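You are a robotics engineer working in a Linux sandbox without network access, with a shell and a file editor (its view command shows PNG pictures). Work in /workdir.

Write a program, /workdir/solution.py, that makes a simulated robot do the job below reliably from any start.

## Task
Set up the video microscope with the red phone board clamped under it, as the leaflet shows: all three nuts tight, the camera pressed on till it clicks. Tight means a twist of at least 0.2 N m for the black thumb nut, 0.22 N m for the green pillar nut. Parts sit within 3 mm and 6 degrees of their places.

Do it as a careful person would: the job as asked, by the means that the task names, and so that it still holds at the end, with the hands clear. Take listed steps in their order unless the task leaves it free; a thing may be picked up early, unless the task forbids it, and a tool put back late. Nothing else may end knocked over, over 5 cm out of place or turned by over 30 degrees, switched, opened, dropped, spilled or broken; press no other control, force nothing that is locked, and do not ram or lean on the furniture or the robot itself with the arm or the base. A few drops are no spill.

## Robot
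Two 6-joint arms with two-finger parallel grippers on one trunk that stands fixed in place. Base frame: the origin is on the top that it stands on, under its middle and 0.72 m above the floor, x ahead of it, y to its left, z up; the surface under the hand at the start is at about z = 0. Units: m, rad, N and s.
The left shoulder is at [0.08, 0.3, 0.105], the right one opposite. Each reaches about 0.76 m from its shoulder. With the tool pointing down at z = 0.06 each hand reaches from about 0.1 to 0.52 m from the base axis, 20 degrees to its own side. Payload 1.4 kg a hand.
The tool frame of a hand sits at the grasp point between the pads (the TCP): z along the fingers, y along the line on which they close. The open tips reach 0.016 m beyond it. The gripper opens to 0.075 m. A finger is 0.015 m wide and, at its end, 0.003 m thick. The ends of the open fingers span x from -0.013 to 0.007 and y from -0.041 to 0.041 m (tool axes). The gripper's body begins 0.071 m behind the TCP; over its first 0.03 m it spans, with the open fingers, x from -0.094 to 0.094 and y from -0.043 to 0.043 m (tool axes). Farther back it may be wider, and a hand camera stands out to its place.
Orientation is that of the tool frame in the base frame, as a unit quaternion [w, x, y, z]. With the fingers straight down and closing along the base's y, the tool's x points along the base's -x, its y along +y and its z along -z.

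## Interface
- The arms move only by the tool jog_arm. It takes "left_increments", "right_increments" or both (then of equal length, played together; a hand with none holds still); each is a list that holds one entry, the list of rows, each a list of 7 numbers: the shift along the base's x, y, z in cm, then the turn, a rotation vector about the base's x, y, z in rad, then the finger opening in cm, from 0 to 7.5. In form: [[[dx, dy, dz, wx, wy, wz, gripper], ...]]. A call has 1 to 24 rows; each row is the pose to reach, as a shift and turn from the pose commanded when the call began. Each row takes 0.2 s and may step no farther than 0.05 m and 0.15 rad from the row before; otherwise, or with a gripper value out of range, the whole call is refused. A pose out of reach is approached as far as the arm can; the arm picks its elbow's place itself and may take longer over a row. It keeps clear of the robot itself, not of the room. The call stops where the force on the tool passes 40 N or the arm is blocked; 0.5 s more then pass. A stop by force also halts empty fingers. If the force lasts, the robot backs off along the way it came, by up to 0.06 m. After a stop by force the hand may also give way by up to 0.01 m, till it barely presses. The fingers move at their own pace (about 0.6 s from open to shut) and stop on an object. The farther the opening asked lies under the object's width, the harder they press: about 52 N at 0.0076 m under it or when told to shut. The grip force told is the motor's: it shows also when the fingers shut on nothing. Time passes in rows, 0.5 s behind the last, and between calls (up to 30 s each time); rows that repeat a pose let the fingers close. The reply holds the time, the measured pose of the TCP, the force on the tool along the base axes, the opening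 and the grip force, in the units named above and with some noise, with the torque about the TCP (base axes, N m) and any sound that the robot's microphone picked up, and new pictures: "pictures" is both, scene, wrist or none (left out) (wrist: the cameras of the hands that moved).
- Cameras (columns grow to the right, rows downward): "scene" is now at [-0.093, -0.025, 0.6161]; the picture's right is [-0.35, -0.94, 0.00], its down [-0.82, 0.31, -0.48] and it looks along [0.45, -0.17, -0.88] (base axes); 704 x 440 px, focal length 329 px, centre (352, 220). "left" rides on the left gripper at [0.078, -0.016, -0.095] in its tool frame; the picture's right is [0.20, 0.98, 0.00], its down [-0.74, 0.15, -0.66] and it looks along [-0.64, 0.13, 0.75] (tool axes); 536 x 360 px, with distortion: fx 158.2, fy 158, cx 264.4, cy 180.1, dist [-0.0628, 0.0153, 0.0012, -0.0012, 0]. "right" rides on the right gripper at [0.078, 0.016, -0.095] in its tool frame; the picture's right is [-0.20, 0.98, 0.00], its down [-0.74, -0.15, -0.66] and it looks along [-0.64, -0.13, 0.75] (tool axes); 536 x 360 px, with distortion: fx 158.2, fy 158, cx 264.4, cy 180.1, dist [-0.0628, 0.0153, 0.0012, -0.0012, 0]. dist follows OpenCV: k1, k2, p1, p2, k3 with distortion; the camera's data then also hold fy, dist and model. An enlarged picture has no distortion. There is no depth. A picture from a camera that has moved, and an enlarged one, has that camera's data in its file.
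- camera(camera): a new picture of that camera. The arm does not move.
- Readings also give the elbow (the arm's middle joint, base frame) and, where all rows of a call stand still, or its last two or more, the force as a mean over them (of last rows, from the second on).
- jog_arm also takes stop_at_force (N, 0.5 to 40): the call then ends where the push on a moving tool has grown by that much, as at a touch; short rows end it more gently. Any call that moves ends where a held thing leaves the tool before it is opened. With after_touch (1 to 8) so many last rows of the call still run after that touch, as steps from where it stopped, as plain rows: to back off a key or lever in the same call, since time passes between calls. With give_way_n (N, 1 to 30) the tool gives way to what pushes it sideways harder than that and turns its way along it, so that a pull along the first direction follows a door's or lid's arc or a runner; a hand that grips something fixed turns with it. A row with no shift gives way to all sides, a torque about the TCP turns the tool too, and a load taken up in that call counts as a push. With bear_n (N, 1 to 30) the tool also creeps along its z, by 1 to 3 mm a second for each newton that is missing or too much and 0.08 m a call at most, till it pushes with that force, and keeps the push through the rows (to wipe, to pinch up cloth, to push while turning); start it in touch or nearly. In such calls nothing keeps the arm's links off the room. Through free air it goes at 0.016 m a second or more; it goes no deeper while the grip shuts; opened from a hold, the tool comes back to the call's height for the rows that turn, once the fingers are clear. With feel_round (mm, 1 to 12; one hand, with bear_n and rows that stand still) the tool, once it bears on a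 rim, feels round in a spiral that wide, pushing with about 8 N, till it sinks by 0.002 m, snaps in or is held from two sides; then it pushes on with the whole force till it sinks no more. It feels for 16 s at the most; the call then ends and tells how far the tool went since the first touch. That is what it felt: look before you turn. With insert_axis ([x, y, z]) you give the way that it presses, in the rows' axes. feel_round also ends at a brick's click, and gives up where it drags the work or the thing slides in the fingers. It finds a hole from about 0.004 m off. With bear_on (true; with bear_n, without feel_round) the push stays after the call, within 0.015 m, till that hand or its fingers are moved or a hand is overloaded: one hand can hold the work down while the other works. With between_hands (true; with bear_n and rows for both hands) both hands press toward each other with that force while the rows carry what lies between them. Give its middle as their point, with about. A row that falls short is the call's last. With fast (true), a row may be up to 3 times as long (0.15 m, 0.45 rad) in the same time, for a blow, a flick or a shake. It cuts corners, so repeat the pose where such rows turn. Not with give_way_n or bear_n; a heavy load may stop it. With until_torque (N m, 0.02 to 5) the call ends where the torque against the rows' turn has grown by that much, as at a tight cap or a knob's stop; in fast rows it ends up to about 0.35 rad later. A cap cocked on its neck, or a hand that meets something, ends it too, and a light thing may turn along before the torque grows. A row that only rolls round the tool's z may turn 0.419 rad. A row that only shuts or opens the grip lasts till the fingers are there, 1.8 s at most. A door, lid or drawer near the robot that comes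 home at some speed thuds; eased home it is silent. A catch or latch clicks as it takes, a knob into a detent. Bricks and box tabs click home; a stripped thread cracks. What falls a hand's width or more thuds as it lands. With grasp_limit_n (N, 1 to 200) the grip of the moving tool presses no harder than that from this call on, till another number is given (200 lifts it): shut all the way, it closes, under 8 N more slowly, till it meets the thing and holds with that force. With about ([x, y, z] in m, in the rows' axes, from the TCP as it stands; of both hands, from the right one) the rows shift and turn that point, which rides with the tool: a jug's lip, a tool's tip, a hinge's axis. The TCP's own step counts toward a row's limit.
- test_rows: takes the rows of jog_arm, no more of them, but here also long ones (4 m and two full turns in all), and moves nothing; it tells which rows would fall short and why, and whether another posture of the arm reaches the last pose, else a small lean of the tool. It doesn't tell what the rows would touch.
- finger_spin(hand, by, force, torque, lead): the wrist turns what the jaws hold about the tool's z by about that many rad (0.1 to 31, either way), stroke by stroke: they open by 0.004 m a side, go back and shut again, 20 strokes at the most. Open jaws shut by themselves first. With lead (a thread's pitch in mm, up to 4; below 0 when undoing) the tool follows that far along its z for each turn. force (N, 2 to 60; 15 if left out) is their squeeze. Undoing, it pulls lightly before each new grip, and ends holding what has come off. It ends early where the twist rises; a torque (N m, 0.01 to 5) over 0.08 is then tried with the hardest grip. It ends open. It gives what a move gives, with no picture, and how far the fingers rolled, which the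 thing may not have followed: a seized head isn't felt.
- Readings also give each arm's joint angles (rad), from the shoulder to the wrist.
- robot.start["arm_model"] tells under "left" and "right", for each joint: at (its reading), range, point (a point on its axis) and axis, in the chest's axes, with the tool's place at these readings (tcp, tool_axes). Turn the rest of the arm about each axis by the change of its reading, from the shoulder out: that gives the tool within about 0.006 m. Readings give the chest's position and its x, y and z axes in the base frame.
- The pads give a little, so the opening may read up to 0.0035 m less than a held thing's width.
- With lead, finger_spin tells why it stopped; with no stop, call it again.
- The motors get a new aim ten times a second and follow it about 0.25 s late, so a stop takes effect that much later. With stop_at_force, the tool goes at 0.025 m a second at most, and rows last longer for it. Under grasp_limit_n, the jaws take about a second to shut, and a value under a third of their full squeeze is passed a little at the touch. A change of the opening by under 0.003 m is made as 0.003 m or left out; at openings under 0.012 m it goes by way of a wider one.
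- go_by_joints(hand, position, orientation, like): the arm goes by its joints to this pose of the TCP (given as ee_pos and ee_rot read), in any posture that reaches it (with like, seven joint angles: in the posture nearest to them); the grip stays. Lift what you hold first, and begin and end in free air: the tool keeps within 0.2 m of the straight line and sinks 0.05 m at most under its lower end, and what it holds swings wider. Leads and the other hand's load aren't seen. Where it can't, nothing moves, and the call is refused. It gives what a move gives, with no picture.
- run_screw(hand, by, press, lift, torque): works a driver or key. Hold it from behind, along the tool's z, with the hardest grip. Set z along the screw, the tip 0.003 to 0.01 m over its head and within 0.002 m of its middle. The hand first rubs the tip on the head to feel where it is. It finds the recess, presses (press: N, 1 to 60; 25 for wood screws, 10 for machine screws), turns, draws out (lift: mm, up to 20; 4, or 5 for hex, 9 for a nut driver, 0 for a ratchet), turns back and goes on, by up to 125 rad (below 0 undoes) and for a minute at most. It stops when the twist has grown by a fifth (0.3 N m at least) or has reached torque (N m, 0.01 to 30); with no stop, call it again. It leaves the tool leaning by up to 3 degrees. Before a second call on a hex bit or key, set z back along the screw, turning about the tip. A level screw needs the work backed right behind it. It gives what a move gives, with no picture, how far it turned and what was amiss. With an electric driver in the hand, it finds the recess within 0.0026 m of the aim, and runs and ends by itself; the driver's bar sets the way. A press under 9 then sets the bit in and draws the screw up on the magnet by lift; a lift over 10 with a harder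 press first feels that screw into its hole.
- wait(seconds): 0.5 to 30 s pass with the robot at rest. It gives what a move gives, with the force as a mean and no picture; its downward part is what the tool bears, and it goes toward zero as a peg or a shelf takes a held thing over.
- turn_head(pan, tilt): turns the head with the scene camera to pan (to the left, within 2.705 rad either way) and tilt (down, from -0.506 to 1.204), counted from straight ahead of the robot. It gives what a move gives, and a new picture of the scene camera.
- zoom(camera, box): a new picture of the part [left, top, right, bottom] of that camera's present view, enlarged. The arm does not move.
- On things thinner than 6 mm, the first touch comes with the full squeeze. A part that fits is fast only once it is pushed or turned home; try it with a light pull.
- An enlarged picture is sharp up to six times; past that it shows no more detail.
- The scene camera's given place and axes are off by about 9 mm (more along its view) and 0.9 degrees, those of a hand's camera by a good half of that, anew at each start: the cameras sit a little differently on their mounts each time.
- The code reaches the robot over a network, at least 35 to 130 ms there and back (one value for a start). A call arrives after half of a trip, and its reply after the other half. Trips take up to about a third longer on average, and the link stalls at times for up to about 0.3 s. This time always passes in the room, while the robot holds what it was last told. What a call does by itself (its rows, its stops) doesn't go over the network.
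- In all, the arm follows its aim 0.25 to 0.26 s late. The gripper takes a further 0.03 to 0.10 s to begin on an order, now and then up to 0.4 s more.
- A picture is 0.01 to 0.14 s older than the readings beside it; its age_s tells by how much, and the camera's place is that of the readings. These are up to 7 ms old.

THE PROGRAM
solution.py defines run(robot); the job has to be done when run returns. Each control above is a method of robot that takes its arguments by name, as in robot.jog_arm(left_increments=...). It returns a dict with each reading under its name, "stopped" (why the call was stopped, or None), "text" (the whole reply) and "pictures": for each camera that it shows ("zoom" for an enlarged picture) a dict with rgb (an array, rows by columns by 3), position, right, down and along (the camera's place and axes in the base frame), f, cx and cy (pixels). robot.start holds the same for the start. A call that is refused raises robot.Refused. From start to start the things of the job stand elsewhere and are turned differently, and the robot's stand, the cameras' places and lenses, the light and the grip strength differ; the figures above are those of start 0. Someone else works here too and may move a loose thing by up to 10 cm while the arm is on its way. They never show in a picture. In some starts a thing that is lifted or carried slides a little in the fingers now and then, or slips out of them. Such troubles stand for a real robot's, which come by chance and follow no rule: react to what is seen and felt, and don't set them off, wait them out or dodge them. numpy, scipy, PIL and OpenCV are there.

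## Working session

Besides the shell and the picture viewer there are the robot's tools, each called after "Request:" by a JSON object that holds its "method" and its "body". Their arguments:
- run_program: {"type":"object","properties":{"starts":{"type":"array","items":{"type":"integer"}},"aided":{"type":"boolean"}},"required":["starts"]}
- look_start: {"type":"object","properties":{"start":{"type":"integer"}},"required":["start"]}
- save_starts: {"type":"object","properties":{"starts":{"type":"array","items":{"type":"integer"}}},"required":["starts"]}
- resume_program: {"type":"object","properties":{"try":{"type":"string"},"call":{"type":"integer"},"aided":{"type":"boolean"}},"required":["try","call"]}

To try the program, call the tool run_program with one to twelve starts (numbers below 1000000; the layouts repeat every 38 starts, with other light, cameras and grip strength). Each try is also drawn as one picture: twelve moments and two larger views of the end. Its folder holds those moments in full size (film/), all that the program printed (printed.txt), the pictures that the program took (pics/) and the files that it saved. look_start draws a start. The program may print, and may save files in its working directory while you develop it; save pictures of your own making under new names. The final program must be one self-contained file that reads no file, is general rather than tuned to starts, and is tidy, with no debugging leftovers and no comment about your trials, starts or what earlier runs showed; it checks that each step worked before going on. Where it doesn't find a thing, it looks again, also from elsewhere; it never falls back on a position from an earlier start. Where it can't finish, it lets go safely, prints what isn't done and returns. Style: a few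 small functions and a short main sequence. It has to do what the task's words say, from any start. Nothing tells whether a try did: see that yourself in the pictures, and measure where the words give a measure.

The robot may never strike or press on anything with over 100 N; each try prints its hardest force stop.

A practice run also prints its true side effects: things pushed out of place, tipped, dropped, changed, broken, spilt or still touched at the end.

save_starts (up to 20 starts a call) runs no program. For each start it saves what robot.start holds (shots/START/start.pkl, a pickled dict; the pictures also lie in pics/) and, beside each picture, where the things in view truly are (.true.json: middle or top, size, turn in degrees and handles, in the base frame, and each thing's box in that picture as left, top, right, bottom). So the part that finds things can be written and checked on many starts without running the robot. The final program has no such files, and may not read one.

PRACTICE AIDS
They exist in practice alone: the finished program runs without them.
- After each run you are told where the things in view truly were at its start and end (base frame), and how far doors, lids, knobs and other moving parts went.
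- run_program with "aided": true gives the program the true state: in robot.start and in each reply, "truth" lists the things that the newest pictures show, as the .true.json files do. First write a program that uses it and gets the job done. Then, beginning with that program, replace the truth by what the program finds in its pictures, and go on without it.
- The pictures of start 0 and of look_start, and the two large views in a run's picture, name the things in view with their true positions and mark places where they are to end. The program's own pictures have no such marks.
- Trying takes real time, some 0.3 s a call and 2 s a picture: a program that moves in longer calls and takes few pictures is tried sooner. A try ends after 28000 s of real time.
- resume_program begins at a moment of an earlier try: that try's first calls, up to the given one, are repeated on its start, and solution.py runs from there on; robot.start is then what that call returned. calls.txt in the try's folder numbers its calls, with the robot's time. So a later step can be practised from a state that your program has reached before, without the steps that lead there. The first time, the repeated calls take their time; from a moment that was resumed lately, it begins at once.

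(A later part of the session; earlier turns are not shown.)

```bash
cd /workdir; cat dev/src/30_kin* dev/src/40_belief* dev/src/50_arm*
```

```text
# ---------------------------------------------------------------- kinematics

SIDE = {'left': 1, 'right': -1}
SHOULDER, UPPER_ARM, FOREARM, FOREARM_BEND, WRIST, HAND = 105.0, 264.0, 252.2, 0.2405, 74.0, np.array([44.0, 0.0, 166.3])
Q_LOW = np.array([-2.58, -1.535, 0.035, -1.535, -1.535, -2.059])
Q_HIGH = np.array([2.58, 2.059, 3.054, 1.535, 1.535, 2.059])
LEVERAGE = np.repeat([1.0, 160.0], 3)             # weighs a turn of the tool against a shift


def links(q):
    """The shoulder, elbow, wrist and hand points, and the tool's pose, at these joint angles, as seen from the arm's foot."""
    R = rz(q[0])
    shoulder = SHOULDER * UP + 20 * R[:, 0]
    elbow = shoulder + UPPER_ARM * (R @ ry(q[1])[:, 2])
    wrist = elbow + FOREARM * (R @ ry(q[1] + q[2] - FOREARM_BEND)[:, 2])
    R = R @ ry(q[1] + q[2] + q[3])
    root = wrist + WRIST * R[:, 2]
    R = R @ rx(q[4]) @ rz(q[5])
    return shoulder, elbow, wrist, root, pose(root + R @ HAND, R)


def fk(q):
    return links(q)[4]


def ik(T):
    """Joint angles for that tool pose (limits are not checked), or None out of reach."""
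    w = T[:3, 3] - T[:3, :3] @ HAND - SHOULDER * UP
    turn = math.atan2(w[1], w[0])
    M = rz(-turn) @ T[:3, :3]
    pitch = math.atan2(M[0, 2], M[2, 2]) % (2 * PI)
    out, up = math.hypot(w[0], w[1]) - 20 - WRIST * math.sin(pitch), w[2] - WRIST * math.cos(pitch)
    c = (out * out + up * up - UPPER_ARM ** 2 - FOREARM ** 2) / (2 * UPPER_ARM * FOREARM)
    if abs(c) > 1:
        return None
    bend = math.acos(c)
    lean = math.atan2(out, up) - math.atan2(FOREARM * math.sin(bend), UPPER_ARM + FOREARM * c)
    bend += FOREARM_BEND
    return np.array([turn, lean, bend, pitch - lean - bend, -math.asin(np.clip(M[1, 2], -1, 1)), math.atan2(M[1, 0], M[1, 1])])


def jacobian(q):
    """The tool's move (shift, turn) for each joint's turn."""
    shoulder, elbow, wrist, root, T = links(q)
    R = rz(q[0])
    axes = np.array([UP, R[:, 1], R[:, 1], R[:, 1], R @ ry(q[1] + q[2] + q[3])[:, 0], T[:3, 2]])
    points = np.array([shoulder - 20 * R[:, 0], shoulder, elbow, wrist, root, root])
    return np.c_[np.cross(axes, T[:3, 3] - points), axes].T


def joint_steps(a, b, step, turn):
    """Joint angles from a to b, close enough that the tool goes and turns no farther than that between two."""
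    speeds = [jacobian(a + (b - a) * share) @ (b - a) for share in (0, 0.25, 0.5, 0.75, 1)]
    count = max(max(norm(v[:3]) / step, norm(v[3:]) / turn, np.abs(b - a).max() / 0.2) for v in speeds)
    return list(np.linspace(a, b, int(count) + 2))


def joint_moves(q, moves, damping):
    """Turns of the joints that move the tool about so, without the large ones that a stretched arm would need."""
    J = jacobian(q) * LEVERAGE[:, None]
    return moves * LEVERAGE @ J @ np.linalg.inv(J.T @ J + damping ** 2 * np.eye(6))


# ---------------------------------------------------------------- what is known, and how well

def lever(r):
    """Turns a rigid move about one point into the same move about a point r farther on."""
    return np.block([[np.eye(3), np.cross(r, np.eye(3))], [np.zeros((3, 3)), np.eye(3)]])


def both(R):
    return np.kron(np.eye(2), R)


def spread(shift, turn):
    """The covariance of a move with those errors, each one number or three."""
    return np.diag(np.r_[np.broadcast_to(shift, 3), np.broadcast_to(turn, 3)] ** 2)


class Belief:
    """A Kalman filter over the errors of the joint readings, of the cameras' mounts and of all things' poses."""
    SIZE = 6 * 32

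    def __init__(self):
        self.P, self.owners, self.used = np.zeros((self.SIZE, self.SIZE)), [], 0

    def claim(self, owner, cov):
        slot = slice(self.used, self.used + len(cov))
        self.P[slot, slot], self.used = cov, slot.stop
        self.owners.append(owner)
        return slot

    def observe(self, H, info, pull):
        """Takes in a measurement of H x, given as its information and that times its deviation."""
        gain = self.P @ H.T @ np.linalg.inv(np.eye(len(H)) + info @ H @ self.P @ H.T)
        change = gain @ pull
        self.P = self.P - gain @ info @ H @ self.P
        self.P = (self.P + self.P.T) / 2
        for owner in self.owners:
            owner.nudge(change[owner.slot])

    def fade(self, slot, kept, cov):
        """Keeps only that share of what is known in the slot, and adds new doubt."""
        self.P[slot] *= np.reshape(kept, (-1, 1))
        self.P[:, slot] *= kept
        self.P[slot, slot] += cov


class Frame:
    """An uncertain pose that rides on a parent frame (None: the base)."""

    def __init__(self, belief, parent, local, cov):
        self.belief, self.parent, self.local, self.slot = belief, parent, local, belief.claim(self, cov)

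    @property
    def T(self):
        return self.local if self.parent is None else self.parent.T @ self.local

    def nudge(self, change):
        self.local = moved(self.local, change)

    def slope(self, other=None):
        """How its pose moves with each of the filter's unknowns, in the base frame or as seen from another."""
        H = np.zeros((6, Belief.SIZE))
        H[:, self.slot] = np.eye(6) if self.parent is None else both(self.parent.T[:3, :3])
        for frame, sign in ((self.parent, 1), (other, -1)):
            if frame is not None:
                H += sign * lever(self.T[:3, 3] - frame.T[:3, 3]) @ frame.slope()
        return H

    def doubt(self, other=None):
        H = self.slope(other)
        return H @ self.belief.P @ H.T

    def loosen(self, cov):
        self.belief.fade(self.slot, 1.0, cov)

    def put(self, parent, T, cov):
        """Forgets where it was."""
        self.parent, self.local = parent, T if parent is None else inv(parent.T) @ T
        self.belief.fade(self.slot, 0.0, cov)

    def attach(self, parent):
        """From now on it rides on that frame."""
        back, A = np.eye(4) if parent is None else inv(parent.T), np.eye(Belief.SIZE)
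        A[self.slot] = both(back[:3, :3]) @ self.slope(parent)
        self.belief.P = A @ self.belief.P @ A.T
        self.parent, self.local = parent, back @ self.T


# ---------------------------------------------------------------- arms and cameras

# How far the joints may be from their readings: for good, in one posture, and after one move.
JOINT_ERROR = np.array([[15, 15, 18, 35, 35, 50], [4, 4, 5, 7, 7, 7], [1.8, 0.6, 0.6, 1, 1.5, 2]]) / 1000
SWAY = np.diag((3 * JOINT_ERROR[1]) ** 2)                              # and now and then, as after a touch
PARKED = np.array([0.0, -0.7, 1.55, 0.6, 0.0, 0.0])
STIFFNESS = np.array([80, 80, 80, 10, 10, 10]) * 1000.0                # of the joints, in N mm per rad
SHAKE = 0.011, -0.009, 0.007, -0.005, 0.0035, -0.002, 0, 0
MOST_SAG, WIDE_OPEN, FULL_SQUEEZE = 12.0, 75.0, 200


class Stopped(Trouble):
    """A move ended before its last row."""


class Arm:
    """One arm. Its poses and joint angles are true ones, as far as they are known, not those that it reads."""

    def __init__(self, robot, belief, hand):
        self.robot, self.belief, self.hand = robot, belief, hand
        self.errors, self.slot = np.zeros(18), belief.claim(self, np.diag(JOINT_ERROR.ravel() ** 2))
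        self.foot = pose((60, 300 * SIDE[hand], 0))
        self.mount = Frame(belief, None, self.foot, spread(3.5, (0.012, 0.012, 0)))
        self.other, self.held, self.held_width, self.clicked = None, None, 0.0, False
        self.read(robot.start)
        self.aim, self.sag, self.opening = self.reading, np.zeros(6), WIDE_OPEN
        self.camera = Camera(robot, belief, hand, self, spread(4.5, 0.006))

    def read(self, reply):
        j, mirror = reply[self.hand + '_joint angles'], -SIDE[self.hand]
        q = np.array([mirror * j[0], j[1], j[3], j[4], mirror * (j[5] - PI / 2), mirror * j[6]])
        J, miss = jacobian(q)[:3], 1000 * np.array(reply[self.hand + '_ee_pos']) - (self.foot @ fk(q))[:3, 3]
        self.reading = q + J.T @ np.linalg.solve(J @ J.T + np.eye(3) * 200 ** 2, miss)
        self.width = 1000 * reply[self.hand + '_width']
        self.clicked |= any(line.startswith('heard') and ('snap' in line or 'click' in line) for line in reply.get('text', '').split('\n'))

    def tool(self, q):
        return self.mount.T @ fk(q)

    def joints(self, T):
        return ik(inv(self.mount.T) @ T)

    @property
    def offset(self):
        return self.errors.reshape(3, 6).sum(0)

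    @property
    def q(self):
        return self.reading + self.offset

    @property
    def T(self):
        return self.tool(self.q)

    @property
    def target(self):
        """Where the joints would come to rest if nothing held them back."""
        return self.aim + self.offset - self.sag

    @property
    def aimed(self):
        return self.tool(self.target)

    def nudge(self, change):
        self.errors = self.errors + change

    def slope(self):
        H = lever(self.T[:3, 3] - self.mount.T[:3, 3]) @ self.mount.slope()
        H[:, self.slot] = np.tile(jacobian(self.q), 3)
        return H

    def loosen(self, cov):
        self.belief.fade(slice(self.slot.start + 6, self.slot.start + 12), 1.0, cov)

    def leeway(self, q):
        """How far the joints are from their ends."""
        return min((q - self.offset - Q_LOW).min(), (Q_HIGH - q + self.offset).min())

    def nimble(self, q):
        """Whether the arm is well away from its ends, from full stretch, and from having its hand over its own foot."""
        return self.leeway(q) > 0.015 and q[2] > 0.44 and links(q)[3] @ rz(q[0])[:, 0] > 45

    def solve(self, T, margin=0.02):
        q = self.joints(T)
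        return q if q is not None and self.leeway(q) > margin and q[2] > 0.45 else None

    def eased(self, T, point):
        """The pose T, leant outward a little about that point if it is too high or too far for the arm."""
        axis = unit(np.cross(UP, apply(T, -HAND) - self.foot[:3, 3]))
        for lean in np.arange(0, 0.17, 0.02):
            leant = pose(point, rot(-lean * axis)) @ pose(-point) @ T
            if (q := self.solve(leant, 0.03)) is not None and q[2] > 0.6:
                return leant
        return T

    def raised(self, T, height):
        return self.eased(lifted(T, height), T[:3, 3] + UP * height)

    def scope(self, T, distance):
        """How much of that distance the joints let the tool draw back from T."""
        while distance > 0 and self.solve(backed(T, distance)) is None:
            distance -= 4
        return max(distance, 0)

    def take(self, reply):
        """Takes in the readings after a move; the arm that holds still creeps, too."""
        for arm in (self, self.other):
            before = arm.reading
            arm.read(reply)
            move = gap(fk(before), fk(arm.reading))
            kept = np.repeat([1, math.exp(-(norm(move[:3]) / 250) ** 2 - (norm(move[3:]) / 0.7) ** 2), 0], 6)
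            arm.errors *= kept
            arm.belief.fade(arm.slot, kept, np.diag(JOINT_ERROR.ravel() ** 2 * (1 - kept ** 2)))

    def send(self, path, **options):
        """Runs through these joint angles, one row each."""
        while path:
            aims, begin = [q - self.offset + self.sag for q in path[:24]], fk(self.aim)
            lead = joint_steps(self.aim, aims[0], 46.0, 0.142)[1:-1]
            aims, path = (lead + aims)[:24], path[24 - len(lead):]
            rows = [[*map(float, gap(begin, fk(q)) * (0.1, 0.1, 0.1, 1, 1, 1)), self.opening / 10] for q in aims]
            try:
                reply = self.robot.jog_arm(**{self.hand + '_increments': [rows]}, **options)
            except self.robot.Refused as refusal:
                raise Trouble(f'a move was refused: {refusal}') from refusal
            self.take(reply)
            self.aim = aims[-1]
            stop = reply['stopped'] or 'out of reach' in reply['text'] and 'a pose was out of reach'
            if stop:
                self.aim = self.reading
                self.take(self.robot.wait(seconds=1.0))
            if self.held and not self.opening and self.width < self.held_width - 5:
                lost, self.held = self.held, None
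                lost.lose()
                raise Trouble(f'the {lost.name} slipped out of the fingers')
            if stop or 'leant on' in reply['text']:
                raise Stopped(stop or 'the arm touched something')

    def along(self, T, step=25.0, turn=0.1, start=None):
        """Joint angles on the straight line to T."""
        start = self.aimed if start is None else start
        way = gap(start, T)
        count = int(max(norm(way[:3]) / step, norm(way[3:]) / turn)) + 1
        path = [self.solve(moved(start, way * (k + 1) / count), -0.01) for k in range(count)]
        if any(q is None for q in path):
            raise Trouble('a pose is out of reach')
        return path

    def line(self, T, step=25.0, **options):
        self.send(self.along(T, step), **options)

    def swing(self, *stops):
        """Goes straight in joint angles from each stop to the next, slowing down at each."""
        self.sag = np.zeros(6)
        path = [self.target]
        for stop in stops:
            steps = joint_steps(path[-1], stop, 32.0, 0.13)
            path += [(3 * steps[0] + steps[1]) / 4, *steps[1:-1], (steps[-2] + 3 * stop) / 4, stop]
        self.send(path[1:])

    def glide(self, T):
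        """Goes to T and ends with a dying shake, which keeps friction from leaving an error and moves the tool as little as can be."""
        path = self.along(T, 12.0)
        J = jacobian(path[-1])[:3] * np.array([[1], [1], [2]])
        signs = min(product((1, -1), (1.3,), (1.3, -1.3), *[(1, -1)] * 3), key=lambda s: norm(J @ s))
        self.send(path + [path[-1] + size * np.array(signs) for size in SHAKE])

    def settle(self, T, within):
        """Goes to T through free air, and allows from then on for the sag that shows there. Gives how far off it ends."""
        for _ in range(3):
            self.glide(T)
            miss = gap(self.T, T)
            if max(norm(miss[:3] / within), norm(miss[3:]) / (0.01 * np.max(within))) < 1:
                break
            self.sag = self.sag + 0.85 * joint_moves(self.q, miss, 35.0)
            self.sag *= MOST_SAG / max(norm(jacobian(self.q) @ self.sag * LEVERAGE), MOST_SAG)
        return norm(miss[:3])

    def pushing(self, T, point, force):
        """The joint angles to aim at, for the tool to stand at T and push that point straight down with that force."""
        q = self.along(T, start=T)[0]
        return q - force * (lever(point - T[:3, 3]) @ jacobian(q))[2] / STIFFNESS

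    def relax(self):
        """Stops pushing."""
        self.line(self.T, 6.0)

    def grip(self, opening, squeeze=FULL_SQUEEZE):
        self.opening, self.sag = opening, np.zeros(6)
        with suppress(Stopped):
            self.send([self.target] * (3 if squeeze == FULL_SQUEEZE else 8), grasp_limit_n=squeeze)

    def bodies(self, q):
        """The arm at those joint angles, as shapes with their poses; the fingers come first, the foot last."""
        shoulder, elbow, _, root, T = links(q)
        frames = [T, T] + [pose(point, rz(q[0]) @ ry(q[1:k].sum())) for point, k in ((root, 4), (elbow, 3), (shoulder, 2))]
        shapes = fingers(round(self.width), 1.5), PALM, WRIST_MOTOR, FORE_LINK, UPPER_LINK
        return [*zip(shapes, self.mount.T @ frames), (FOOT, self.foot)]

    def spine(self, q):
        """Points along the upper arm, the forearm and the hand at those joint angles."""
        shoulder, elbow, wrist, root, T = links(q)
        return apply(self.foot, np.r_[np.linspace(shoulder, elbow, 5)[:-1], np.linspace(elbow, wrist, 4), np.linspace(root, T[:3, 3], 4)])

    def balls(self, q, opening):
        """Balls that fill the arm at those joint angles, eight for its forearm and wrist first."""
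        _, elbow, wrist, root, T = links(q)
        hand, motor = hand_balls(round(opening), -16 * SIDE[self.hand]), pose(root, rz(q[0]) @ ry(q[1:4].sum()))
        centres = np.r_[np.linspace(elbow, wrist, 6), apply(motor, [(-69, 0, -2), (-64, 0, -20)]), apply(T, hand[:, :3])]
        return np.c_[apply(self.mount.T, centres), np.r_[np.linspace(55, 42, 6), 34, 34, hand[:, 3]]]


class Camera(Frame):
    def __init__(self, robot, belief, name, parent, cov):
        self.robot, self.name, self.lens = robot, name, robot.start['pictures'][name]
        super().__init__(belief, parent, inv(parent.T) @ told_pose(self.lens), cov)
        self.size = np.array(self.lens['rgb'].shape[1::-1])

    def pixels(self, points):
        """Where the points lie in its whole picture."""
        v = apply(inv(self.T), points)
        v = np.clip(v[:, :2] / np.maximum(v[:, 2:], 1.0), -2, 2)
        k1, k2 = self.lens['dist'][:2] if 'dist' in self.lens else (0, 0)
        r2 = dots(v, v)[:, None]
        return v * (1 + k1 * r2 + k2 * r2 ** 2) * self.lens['f'] + (self.lens['cx'], self.lens['cy'])

    def recall(self, view):
        view.T = self.T

    def face(self, points):
        """Whether any of the points lie in its picture."""
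        return (np.abs(self.pixels(points) / self.size - 0.5) < 0.47).all(1).any()

    def enlarge(self, corner, size):
        box = [int(round(v)) for v in (*corner, *(corner + size))]
        return self.robot.zoom(camera=self.name, box=box)['pictures']['zoom']

    def zoom(self, points, margin=8.0):
        """An enlarged picture of the points."""
        pixels = np.clip(self.pixels(points), 0, self.size)
        lo, hi = pixels.min(0), pixels.max(0)
        margin *= self.lens['f'] / norm(np.mean(points, 0) - self.T[:3, 3])
        size = self.size * np.clip(((hi - lo + 2 * margin) / self.size).max(), 1 / 6, 0.8)
        return View(self.enlarge(np.clip((lo + hi - size) / 2, 0, self.size - size), size), self.T)


class Head(Camera):
    """The scene camera; it rides on the pose that the robot tells for it."""

    def __init__(self, robot, belief):
        self.told = told_pose(robot.start['pictures']['scene'])
        super().__init__(robot, belief, 'scene', Frame(belief, None, self.told, spread(0, 0)), spread(8.0, 0.012))

    def turn(self, pan, tilt=1.0):
        picture = self.robot.turn_head(pan=pan, tilt=tilt)['pictures']['scene']
        self.parent.local = self.told = told_pose(picture)
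        self.loosen(spread(0.2, 0.0005))
        return picture

    def mosaic(self, pan, points, times=3):
        """The whole view at that pan, pieced together from enlarged pictures where the points lie."""
        whole = self.turn(pan)
        rgb = cv2.resize(np.ascontiguousarray(whole['rgb']), None, fx=times, fy=times)
        whole = dict(whole, rgb=rgb, **{key: whole[key] * times for key in ('f', 'cx', 'cy')})
        pixels, tile = self.pixels(points), self.size / times
        for cell in np.unique(pixels[((pixels > 0) & (pixels < self.size)).all(1)] // tile, axis=0):
            part = self.enlarge(np.clip(cell * tile - 2, 0, self.size - tile - 4), tile + 4)
            k, (x, y), (width, height) = whole['f'] / part['f'], (cell * self.size).astype(int), self.size
            M = np.c_[np.eye(2) * k, [whole[c] - 0.5 - k * (part[c] - 0.5) - at for c, at in (('cx', x), ('cy', y))]]
            piece, plain = cv2.warpAffine(part['rgb'], M, (width, height), borderMode=cv2.BORDER_REPLICATE), rgb[y:y + height, x:x + width]
            plain[:] = np.minimum(piece * (plain.mean((0, 1)) / piece.mean((0, 1))), 255)
        return View(whole, self.T)

    def recall(self, view):
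        """Takes the head to stand as it did for that view."""
        self.parent.local = view.told
        view.T = self.T

    def face(self, points):
        """Turns to the points, unless they are well in view."""
        self.parent.local, point = self.told, points.mean(0)
        if np.abs(self.pixels(point[None])[0] / self.size - 0.5).max() > 0.33:
            way = point - self.T[:3, 3]
            self.turn(math.atan2(way[1], way[0]), float(np.clip(math.atan2(-way[2], norm(way[:2])), 0.6, 1.15)))
        return True
```

```bash
cd /workdir; cat dev/src/60_bench*
```

```text
# ---------------------------------------------------------------- the bench: things, looking and finding a way

ROUND = 24                                        # the symmetry given to round things
ON_TABLE = spread((25, 25, 0.1), (0.001, 0.001, 0.2))
MODEL_ERROR = spread(0.12, 0.003)
GIRTH = np.repeat([74.0, 97.5], [8, 4])           # the robot keeps its arms apart as if their spines were this thick


class Thing(Frame):
    """Something with a shape. It lies at height rest till it is moved, and looks the same after each 1/symmetry turn."""

    def __init__(self, belief, name, shape, symmetry=1, rest=0.0):
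        super().__init__(belief, None, pose(), spread(0, 0))
        self.name, self.shape, self.symmetry, self.rest = name, shape, symmetry, rest
        self.found = self.mapped = self.dropped = self.seated = False

    @property
    def middle(self):
        return apply(self.T, self.shape.middle)

    @property
    def corners(self):
        return apply(self.T, self.shape.corners)

    @property
    def upright(self):
        return self.T[2, 2] > 0.7

    def lose(self):
        self.attach(None)
        self.found, self.dropped, self.rest = False, True, 0.0

    def turns(self):
        return [pose(R=rz(2 * PI * k / self.symmetry)) for k in range(self.symmetry)]

    @property
    def reversible(self):
        """Whether it is the same either way up."""
        return len(self.shape.solids) == 1

    def lies(self, rolls=(1, 2, 3)):
        """The ways in which it may lie on the table: upright or, once it has fallen, rolled over about its length."""
        size, lies = self.shape.hi - self.shape.lo, [pose((0, 0, self.rest))]
        for quarters in rolls[:self.dropped * (1 if self.reversible else 3)]:
            R = (ry if size[1] > size[0] + 1 else rx)(quarters * PI / 2)
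            *base, height = np.abs(R) @ size
            if min(base) > 0.37 * height:
                lies.append(pose((0, 0, -(self.shape.corners @ R[2]).min()), R))
        return lies

    def lie(self, T):
        """The way in which it lies at that pose."""
        return max(self.lies(), key=lambda lie: max(lie[2, :3] @ (T @ turn)[2, :3] for turn in self.turns()))


class Clutter:
    """How far points are from whatever else stands about: all that could lie behind pixels which don't show bare mat."""
    CELL, CORNER, COUNT = 10.0, np.array([-400.0, -1100.0, 0.0]), (140, 220, 72)

    def __init__(self, surveys):
        floor = np.stack(np.meshgrid(*map(np.arange, self.COUNT[:2]), 0, indexing='ij'), -1)[:, :, 0] * self.CELL + self.CORNER
        free, mat = np.zeros((*floor.shape[:2], 30), bool), np.zeros(floor.shape[:2], bool)
        for survey in surveys:
            survey.camera.recall(survey.view)
            bare = cv2.morphologyEx(survey.mat.astype(np.uint8), cv2.MORPH_OPEN, np.ones((7, 7))) > 0
            clear = cv2.morphologyEx((bare | survey.covered).astype(np.uint8), cv2.MORPH_CLOSE, np.ones((5, 5))) > 0
            for level in reversed(range(free.shape[2])):
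                pixels = survey.view.project(floor + UP * level * self.CELL)
                inside = survey.view.inside(pixels)
                free[..., level] |= inside & (survey.lookup(clear, pixels) | survey.lookup(survey.robot, pixels) & (floor[..., 0] < 150))
            mat |= inside & survey.lookup(bare, pixels)
        labels, _ = ndimage.label(ndimage.binary_opening(mat))
        rows = np.argwhere(labels == np.bincount(labels[labels > 0]).argmax())
        table = cv2.fillConvexPoly(np.zeros(mat.shape, np.uint8), cv2.convexHull(np.r_[rows, rows * (0, 1)][:, ::-1].astype(np.int32)), 1)
        height = np.where(free.any(2), np.minimum((free.argmax(2) + 1) // 2, 8), self.COUNT[2])
        height[floor[..., 0] < 20] = 0
        tall, rows = ndimage.median_filter(height, 2) == self.COUNT[2], np.arange(self.COUNT[0])[:, None]
        behind = rows - np.maximum.accumulate(np.where(~tall & (table > 0), rows, -99))
        height = np.where(tall & (behind < 15), 2 * behind + 2, height)                 # the leaflets lean back
        self.set_heights(ndimage.median_filter(np.where(table, height, self.COUNT[2]), 2))

    def set_heights(self, height):
        self.height, self.room = height, np.full(self.COUNT, np.inf, np.float32)
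        for level in np.unique(height[height > 0]):
            aside, above = ndimage.distance_transform_edt(height < level), np.maximum(np.arange(self.COUNT[2]) - level + 1, 0)
            self.room = np.minimum(self.room, self.CELL * np.hypot(aside[..., None], above, dtype=np.float32))

    def distance(self, points):
        return ndimage.map_coordinates(self.room, ((points - self.CORNER) / self.CELL).T, order=1, mode='nearest')


class Bench:
    def __init__(self, robot):
        self.robot, self.belief = robot, Belief()
        self.arms = [Arm(robot, self.belief, hand) for hand in SIDE]
        self.arms[1].other, self.arms[0].other = self.arms
        self.head = Head(robot, self.belief)
        self.plan = None
        self.things, self.surveys, self.clutter, self.chance = [], [], None, np.random.default_rng(0)
        self.jaws, self.stand = Thing(self.belief, 'fingers', None), self.add(Thing(self.belief, 'stand', STAND))

    def add(self, thing):
        self.things.append(thing)
        return thing

    @property
    def parts(self):
        return [thing for thing in self.things if isinstance(thing, Part)]

    def scene(self, *without):
        return [(thing.shape, thing.T) for thing in self.things if thing.found and thing not in without]

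    def robot_bodies(self):
        return [body for arm in self.arms for body in arm.bodies(arm.q)] + [MAST]

    def see(self, view, camera, thing, slack=None, least=0.45, others=None):
        """Fits the thing to the view and learns from that; tells whether it is there.

        slack tells which frames may have slipped, and how far; it is emptied when the view shows that they have.
        """
        view.T = camera.T
        if others is None:
            arm = camera.parent
            others = self.scene(thing) + (self.robot_bodies() if camera is self.head else arm.bodies(arm.q)[:1] + arm.other.bodies(arm.other.q))
        doubt = thing.doubt(camera) + MODEL_ERROR
        fit = locate(view, thing.shape, thing.T, doubt, others)
        if slack:
            known, enough = self.belief.P.copy(), max(0.5 * fit.count, 35 + 0.6 * thing.shape.radius)
            for frame, cov in slack.items():
                frame.loosen(cov)
            wide = thing.doubt(camera) + MODEL_ERROR
            if fit.score < 0.85:
                far = locate(view, thing.shape, thing.T, wide, others)
                fit = far if far.score > max(fit.score + 0.15, 0.6) and far.count > enough else fit
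            surprise = gap(thing.T, fit.T)
            if fit.score < 0.6 or fit.count <= enough or surprise @ (np.linalg.inv(doubt) - np.linalg.inv(wide)) @ surprise < 14:
                self.belief.P = known
            else:
                slack.clear()
        return fit.count >= 12 and fit.score >= least and self.learn(camera, thing, fit)

    def learn(self, camera, thing, fit):
        """Takes in a fit, allowing for a model that is a little off, most of all in the distance that its size tells."""
        carry, sight = lever(fit.T[:3, 3] - fit.middle), np.r_[fit.middle - camera.T[:3, 3], 0, 0, 0] * 0.2 / thing.shape.radius
        soften = np.linalg.inv(np.eye(6) + fit.info @ (carry @ MODEL_ERROR @ carry.T + np.outer(sight, sight)))
        self.belief.observe(thing.slope(camera), soften @ fit.info, soften @ (fit.pull + fit.info @ gap(thing.T, fit.T)))
        return True

    def look(self, camera, things, slack=None, points=None):
        """Takes one picture of the things and gives those that it shows. The slack goes for the first and the last."""
        points = np.concatenate([thing.corners for thing in things]) if points is None else points
        if not camera.face(points):
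            return []
        view = camera.zoom(points, 16.0 if slack else 8.0)
        return [thing for thing in things if self.see(view, camera, thing, slack if thing in (things[0], things[-1]) else None)]

    def look_round(self, arm, things, slack, points=None):
        """Looks from both hands and from the head. If one of them finds a slip, those before it look again."""
        cameras, shown = [arm.camera, arm.other.camera, self.head], []
        for k, camera in enumerate(cameras):
            unused = bool(slack)
            shown += self.look(camera, things, slack, points)
            if unused and not slack:
                cameras += cameras[:k]
        return shown

    def clearance(self, arm, path, opening, load=None, without=(), beside=(PARKED,)):
        """The least room round the arm, and round a load (points in the tool frame), at each of these joint angles.

        beside lists the joint angles that the other arm takes meanwhile.
        """
        balls = np.array([arm.balls(q, opening) for q in path])
        if load is not None:
            balls = np.concatenate([balls, [np.c_[apply(arm.tool(q), load), np.zeros(len(load))] for q in path]], 1)
        radius = padded(balls[..., 3])
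        room = np.minimum(balls[..., 2] + 6, self.clutter.distance(balls[..., :3].reshape(-1, 3)).reshape(radius.shape) + 6) - radius
        own = [(FOOT_ZONE, arm.foot), (FOOT, arm.foot), MAST]
        others = [(FOOT_ZONE, arm.other.foot), (COLUMN_ZONE, arm.other.foot), *(body for q in beside for body in arm.other.bodies(q))]
        for bodies, extra in ((self.scene(*without), 0), (own, 4), (others, 7)):
            for shape, T in bodies:
                local = apply(inv(T), balls[..., :3])
                near = ((local > shape.lo - radius[..., None] - 40) & (local < shape.hi + radius[..., None] + 40)).all(-1)
                room[near] = np.minimum(room[near], shape.distance(local[near]) - radius[near] - extra)
        for k, q in enumerate(path):
            upper = apply(inv(arm.mount.T @ pose(links(q)[0], rz(q[0]) @ ry(q[1]))), balls[k, 8:, :3])
            room[k, 8:] = np.minimum(room[k, 8:], UPPER_LINK.distance(upper) - radius[k, 8:] - 6)
        apart = cdist(np.concatenate([arm.spine(q) for q in path]), np.concatenate([arm.other.spine(q) for q in beside]))
        apart = apart - np.tile(GIRTH, len(path))[:, None] - np.tile(GIRTH, len(beside))
        return np.minimum(room.min(1), 2 * apart.reshape(len(path), -1).min(1)).clip(max=40)

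    def travel(self, arm, q, opening=None):
        """Takes the arm to those joint angles, with the other one out of the way. The fingers only move in free air."""
        self.park(arm.other)
        if opening not in (None, arm.opening):
            self.swing(arm, Route(self, arm, arm.target).climb(arm.target)[-1])
            arm.grip(opening)
        self.swing(arm, q)

    def park(self, arm):
        if np.abs(arm.q - PARKED).max() > 0.15:
            self.swing(arm, PARKED)

    def swing(self, arm, q):
        for _ in range(3):
            try:
                return arm.swing(*Route(self, arm, q).find())
            except Stopped as stop:
                print(f'The {arm.hand} arm was held up: {stop}')
        raise Trouble(f'the {arm.hand} arm does not get through')


class Route:
    """The search for a way along which an arm, with what it holds, can swing to a goal."""

    def __init__(self, bench, arm, goal):
        self.bench, self.arm, self.ends = bench, arm, [arm.target, goal]
        self.load = None if arm.held is None else apply(arm.held.local, arm.held.shape.sketch)
        self.chance, self.checked, self.ample = bench.chance, {}, 22
        self.tight = self.room(self.ends) - 2

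    def room(self, path):
        arm = self.arm
        room = self.bench.clearance(arm, path, arm.width if arm.held else max(arm.width, arm.opening), self.load, [arm.held], [arm.other.q])
        return np.where([arm.nimble(q) for q in path], room, np.minimum(room, 0))

    def tips(self, path):
        return np.array([self.arm.tool(q)[:3, 3] for q in path])

    def free(self, path):
        """Where there is room enough; near its ends the way may be as tight as they are."""
        away = np.linalg.norm(self.tips(path)[:, None] - self.tips(self.ends), axis=2)
        return self.room(path) > np.minimum((self.tight + self.ample / 150 * away).min(1), self.ample)

    def climb(self, q):
        """Short steps from q toward ever more room."""
        steps = []
        for _ in range(10):
            tries = q + joint_moves(q, unit(self.chance.normal(size=(40, 6)) + (0, 0, 1, 0, 0, 0)) * 22 / LEVERAGE, 30.0)
            room = self.room(tries)
            q = tries[room.argmax()]
            steps.append(q)
            if room.max() > 34:
                break
        return steps

    def level_stops(self):
        """Stops over the straight swing, and nearer to the foot and farther from it, with the tool turned as it is there."""
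        stops = [self.arm.solve(self.arm.raised(pose(out * rz(q[0])[:, 0]) @ self.arm.tool(q), rise))
                 for q, rise, out in product(np.linspace(*self.ends, 4), (0, 45, 90, 135), (0, -70, 70)) if rise or out]
        return [q for q in stops if q is not None]

    def shortest(self, nodes):
        """The shortest chain of nodes from the first to the second with all its links free, or None."""
        spots = np.c_[np.array(nodes) * (60, 60, 60, 60, 60, 40), self.tips(nodes)]
        cost = np.linalg.norm(spots[:, None] - spots, axis=2) ** 1.05 + 40
        if self.arm.held:                                 # a load is best kept low
            cost *= 1 + (spots[:, None, 8] + spots[:, 8]) / 250
        while True:
            for (a, b), free in self.checked.items():
                cost[a, b] = cost[b, a] = cost[a, b] if free else np.inf
            before, chain = dijkstra(cost, indices=1, return_predecessors=True)[1], [0]
            if before[0] < 0 or len(self.checked) > 900:
                return None
            while chain[-1] != 1:
                chain.append(before[chain[-1]])
            for link in zip(chain, chain[1:]):
                if link not in self.checked:
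                    self.checked[link] = self.free(joint_steps(nodes[link[0]], nodes[link[1]], 12.0, 0.1)).all()
                if not self.checked[link]:
                    break
            else:
                return [nodes[k] for k in chain[1:]]

    def find(self):
        nodes = list(self.ends)
        for attempt, self.ample in enumerate((22, 22, 22, 15, 15, 10, 10)):
            stops = self.level_stops() if self.arm.held and not attempt else []
            self.checked = {link: free for link, free in self.checked.items() if free or attempt not in (3, 5)}
            for end in self.ends:
                steps = self.climb(end)
                tucked = np.r_[steps[-1][0], -0.45, 1.2, 1.2, 0, steps[-1][5]]
                stops += steps + [steps[-1] + share * (tucked - steps[-1]) - (0, rise, 0, 0, 0, 0) + self.chance.normal(0, 0.1 * attempt, 6)
                                  for share in (0, 0.2, 0.45, 0.9) for rise in (0, 0.15, 0.35) if share or rise]
            nodes += [q for q, free in zip(stops, self.free(stops)) if free]
            way = self.shortest(nodes)
            if way:
                return way
        raise Trouble('there is no clear way for the arm')
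```

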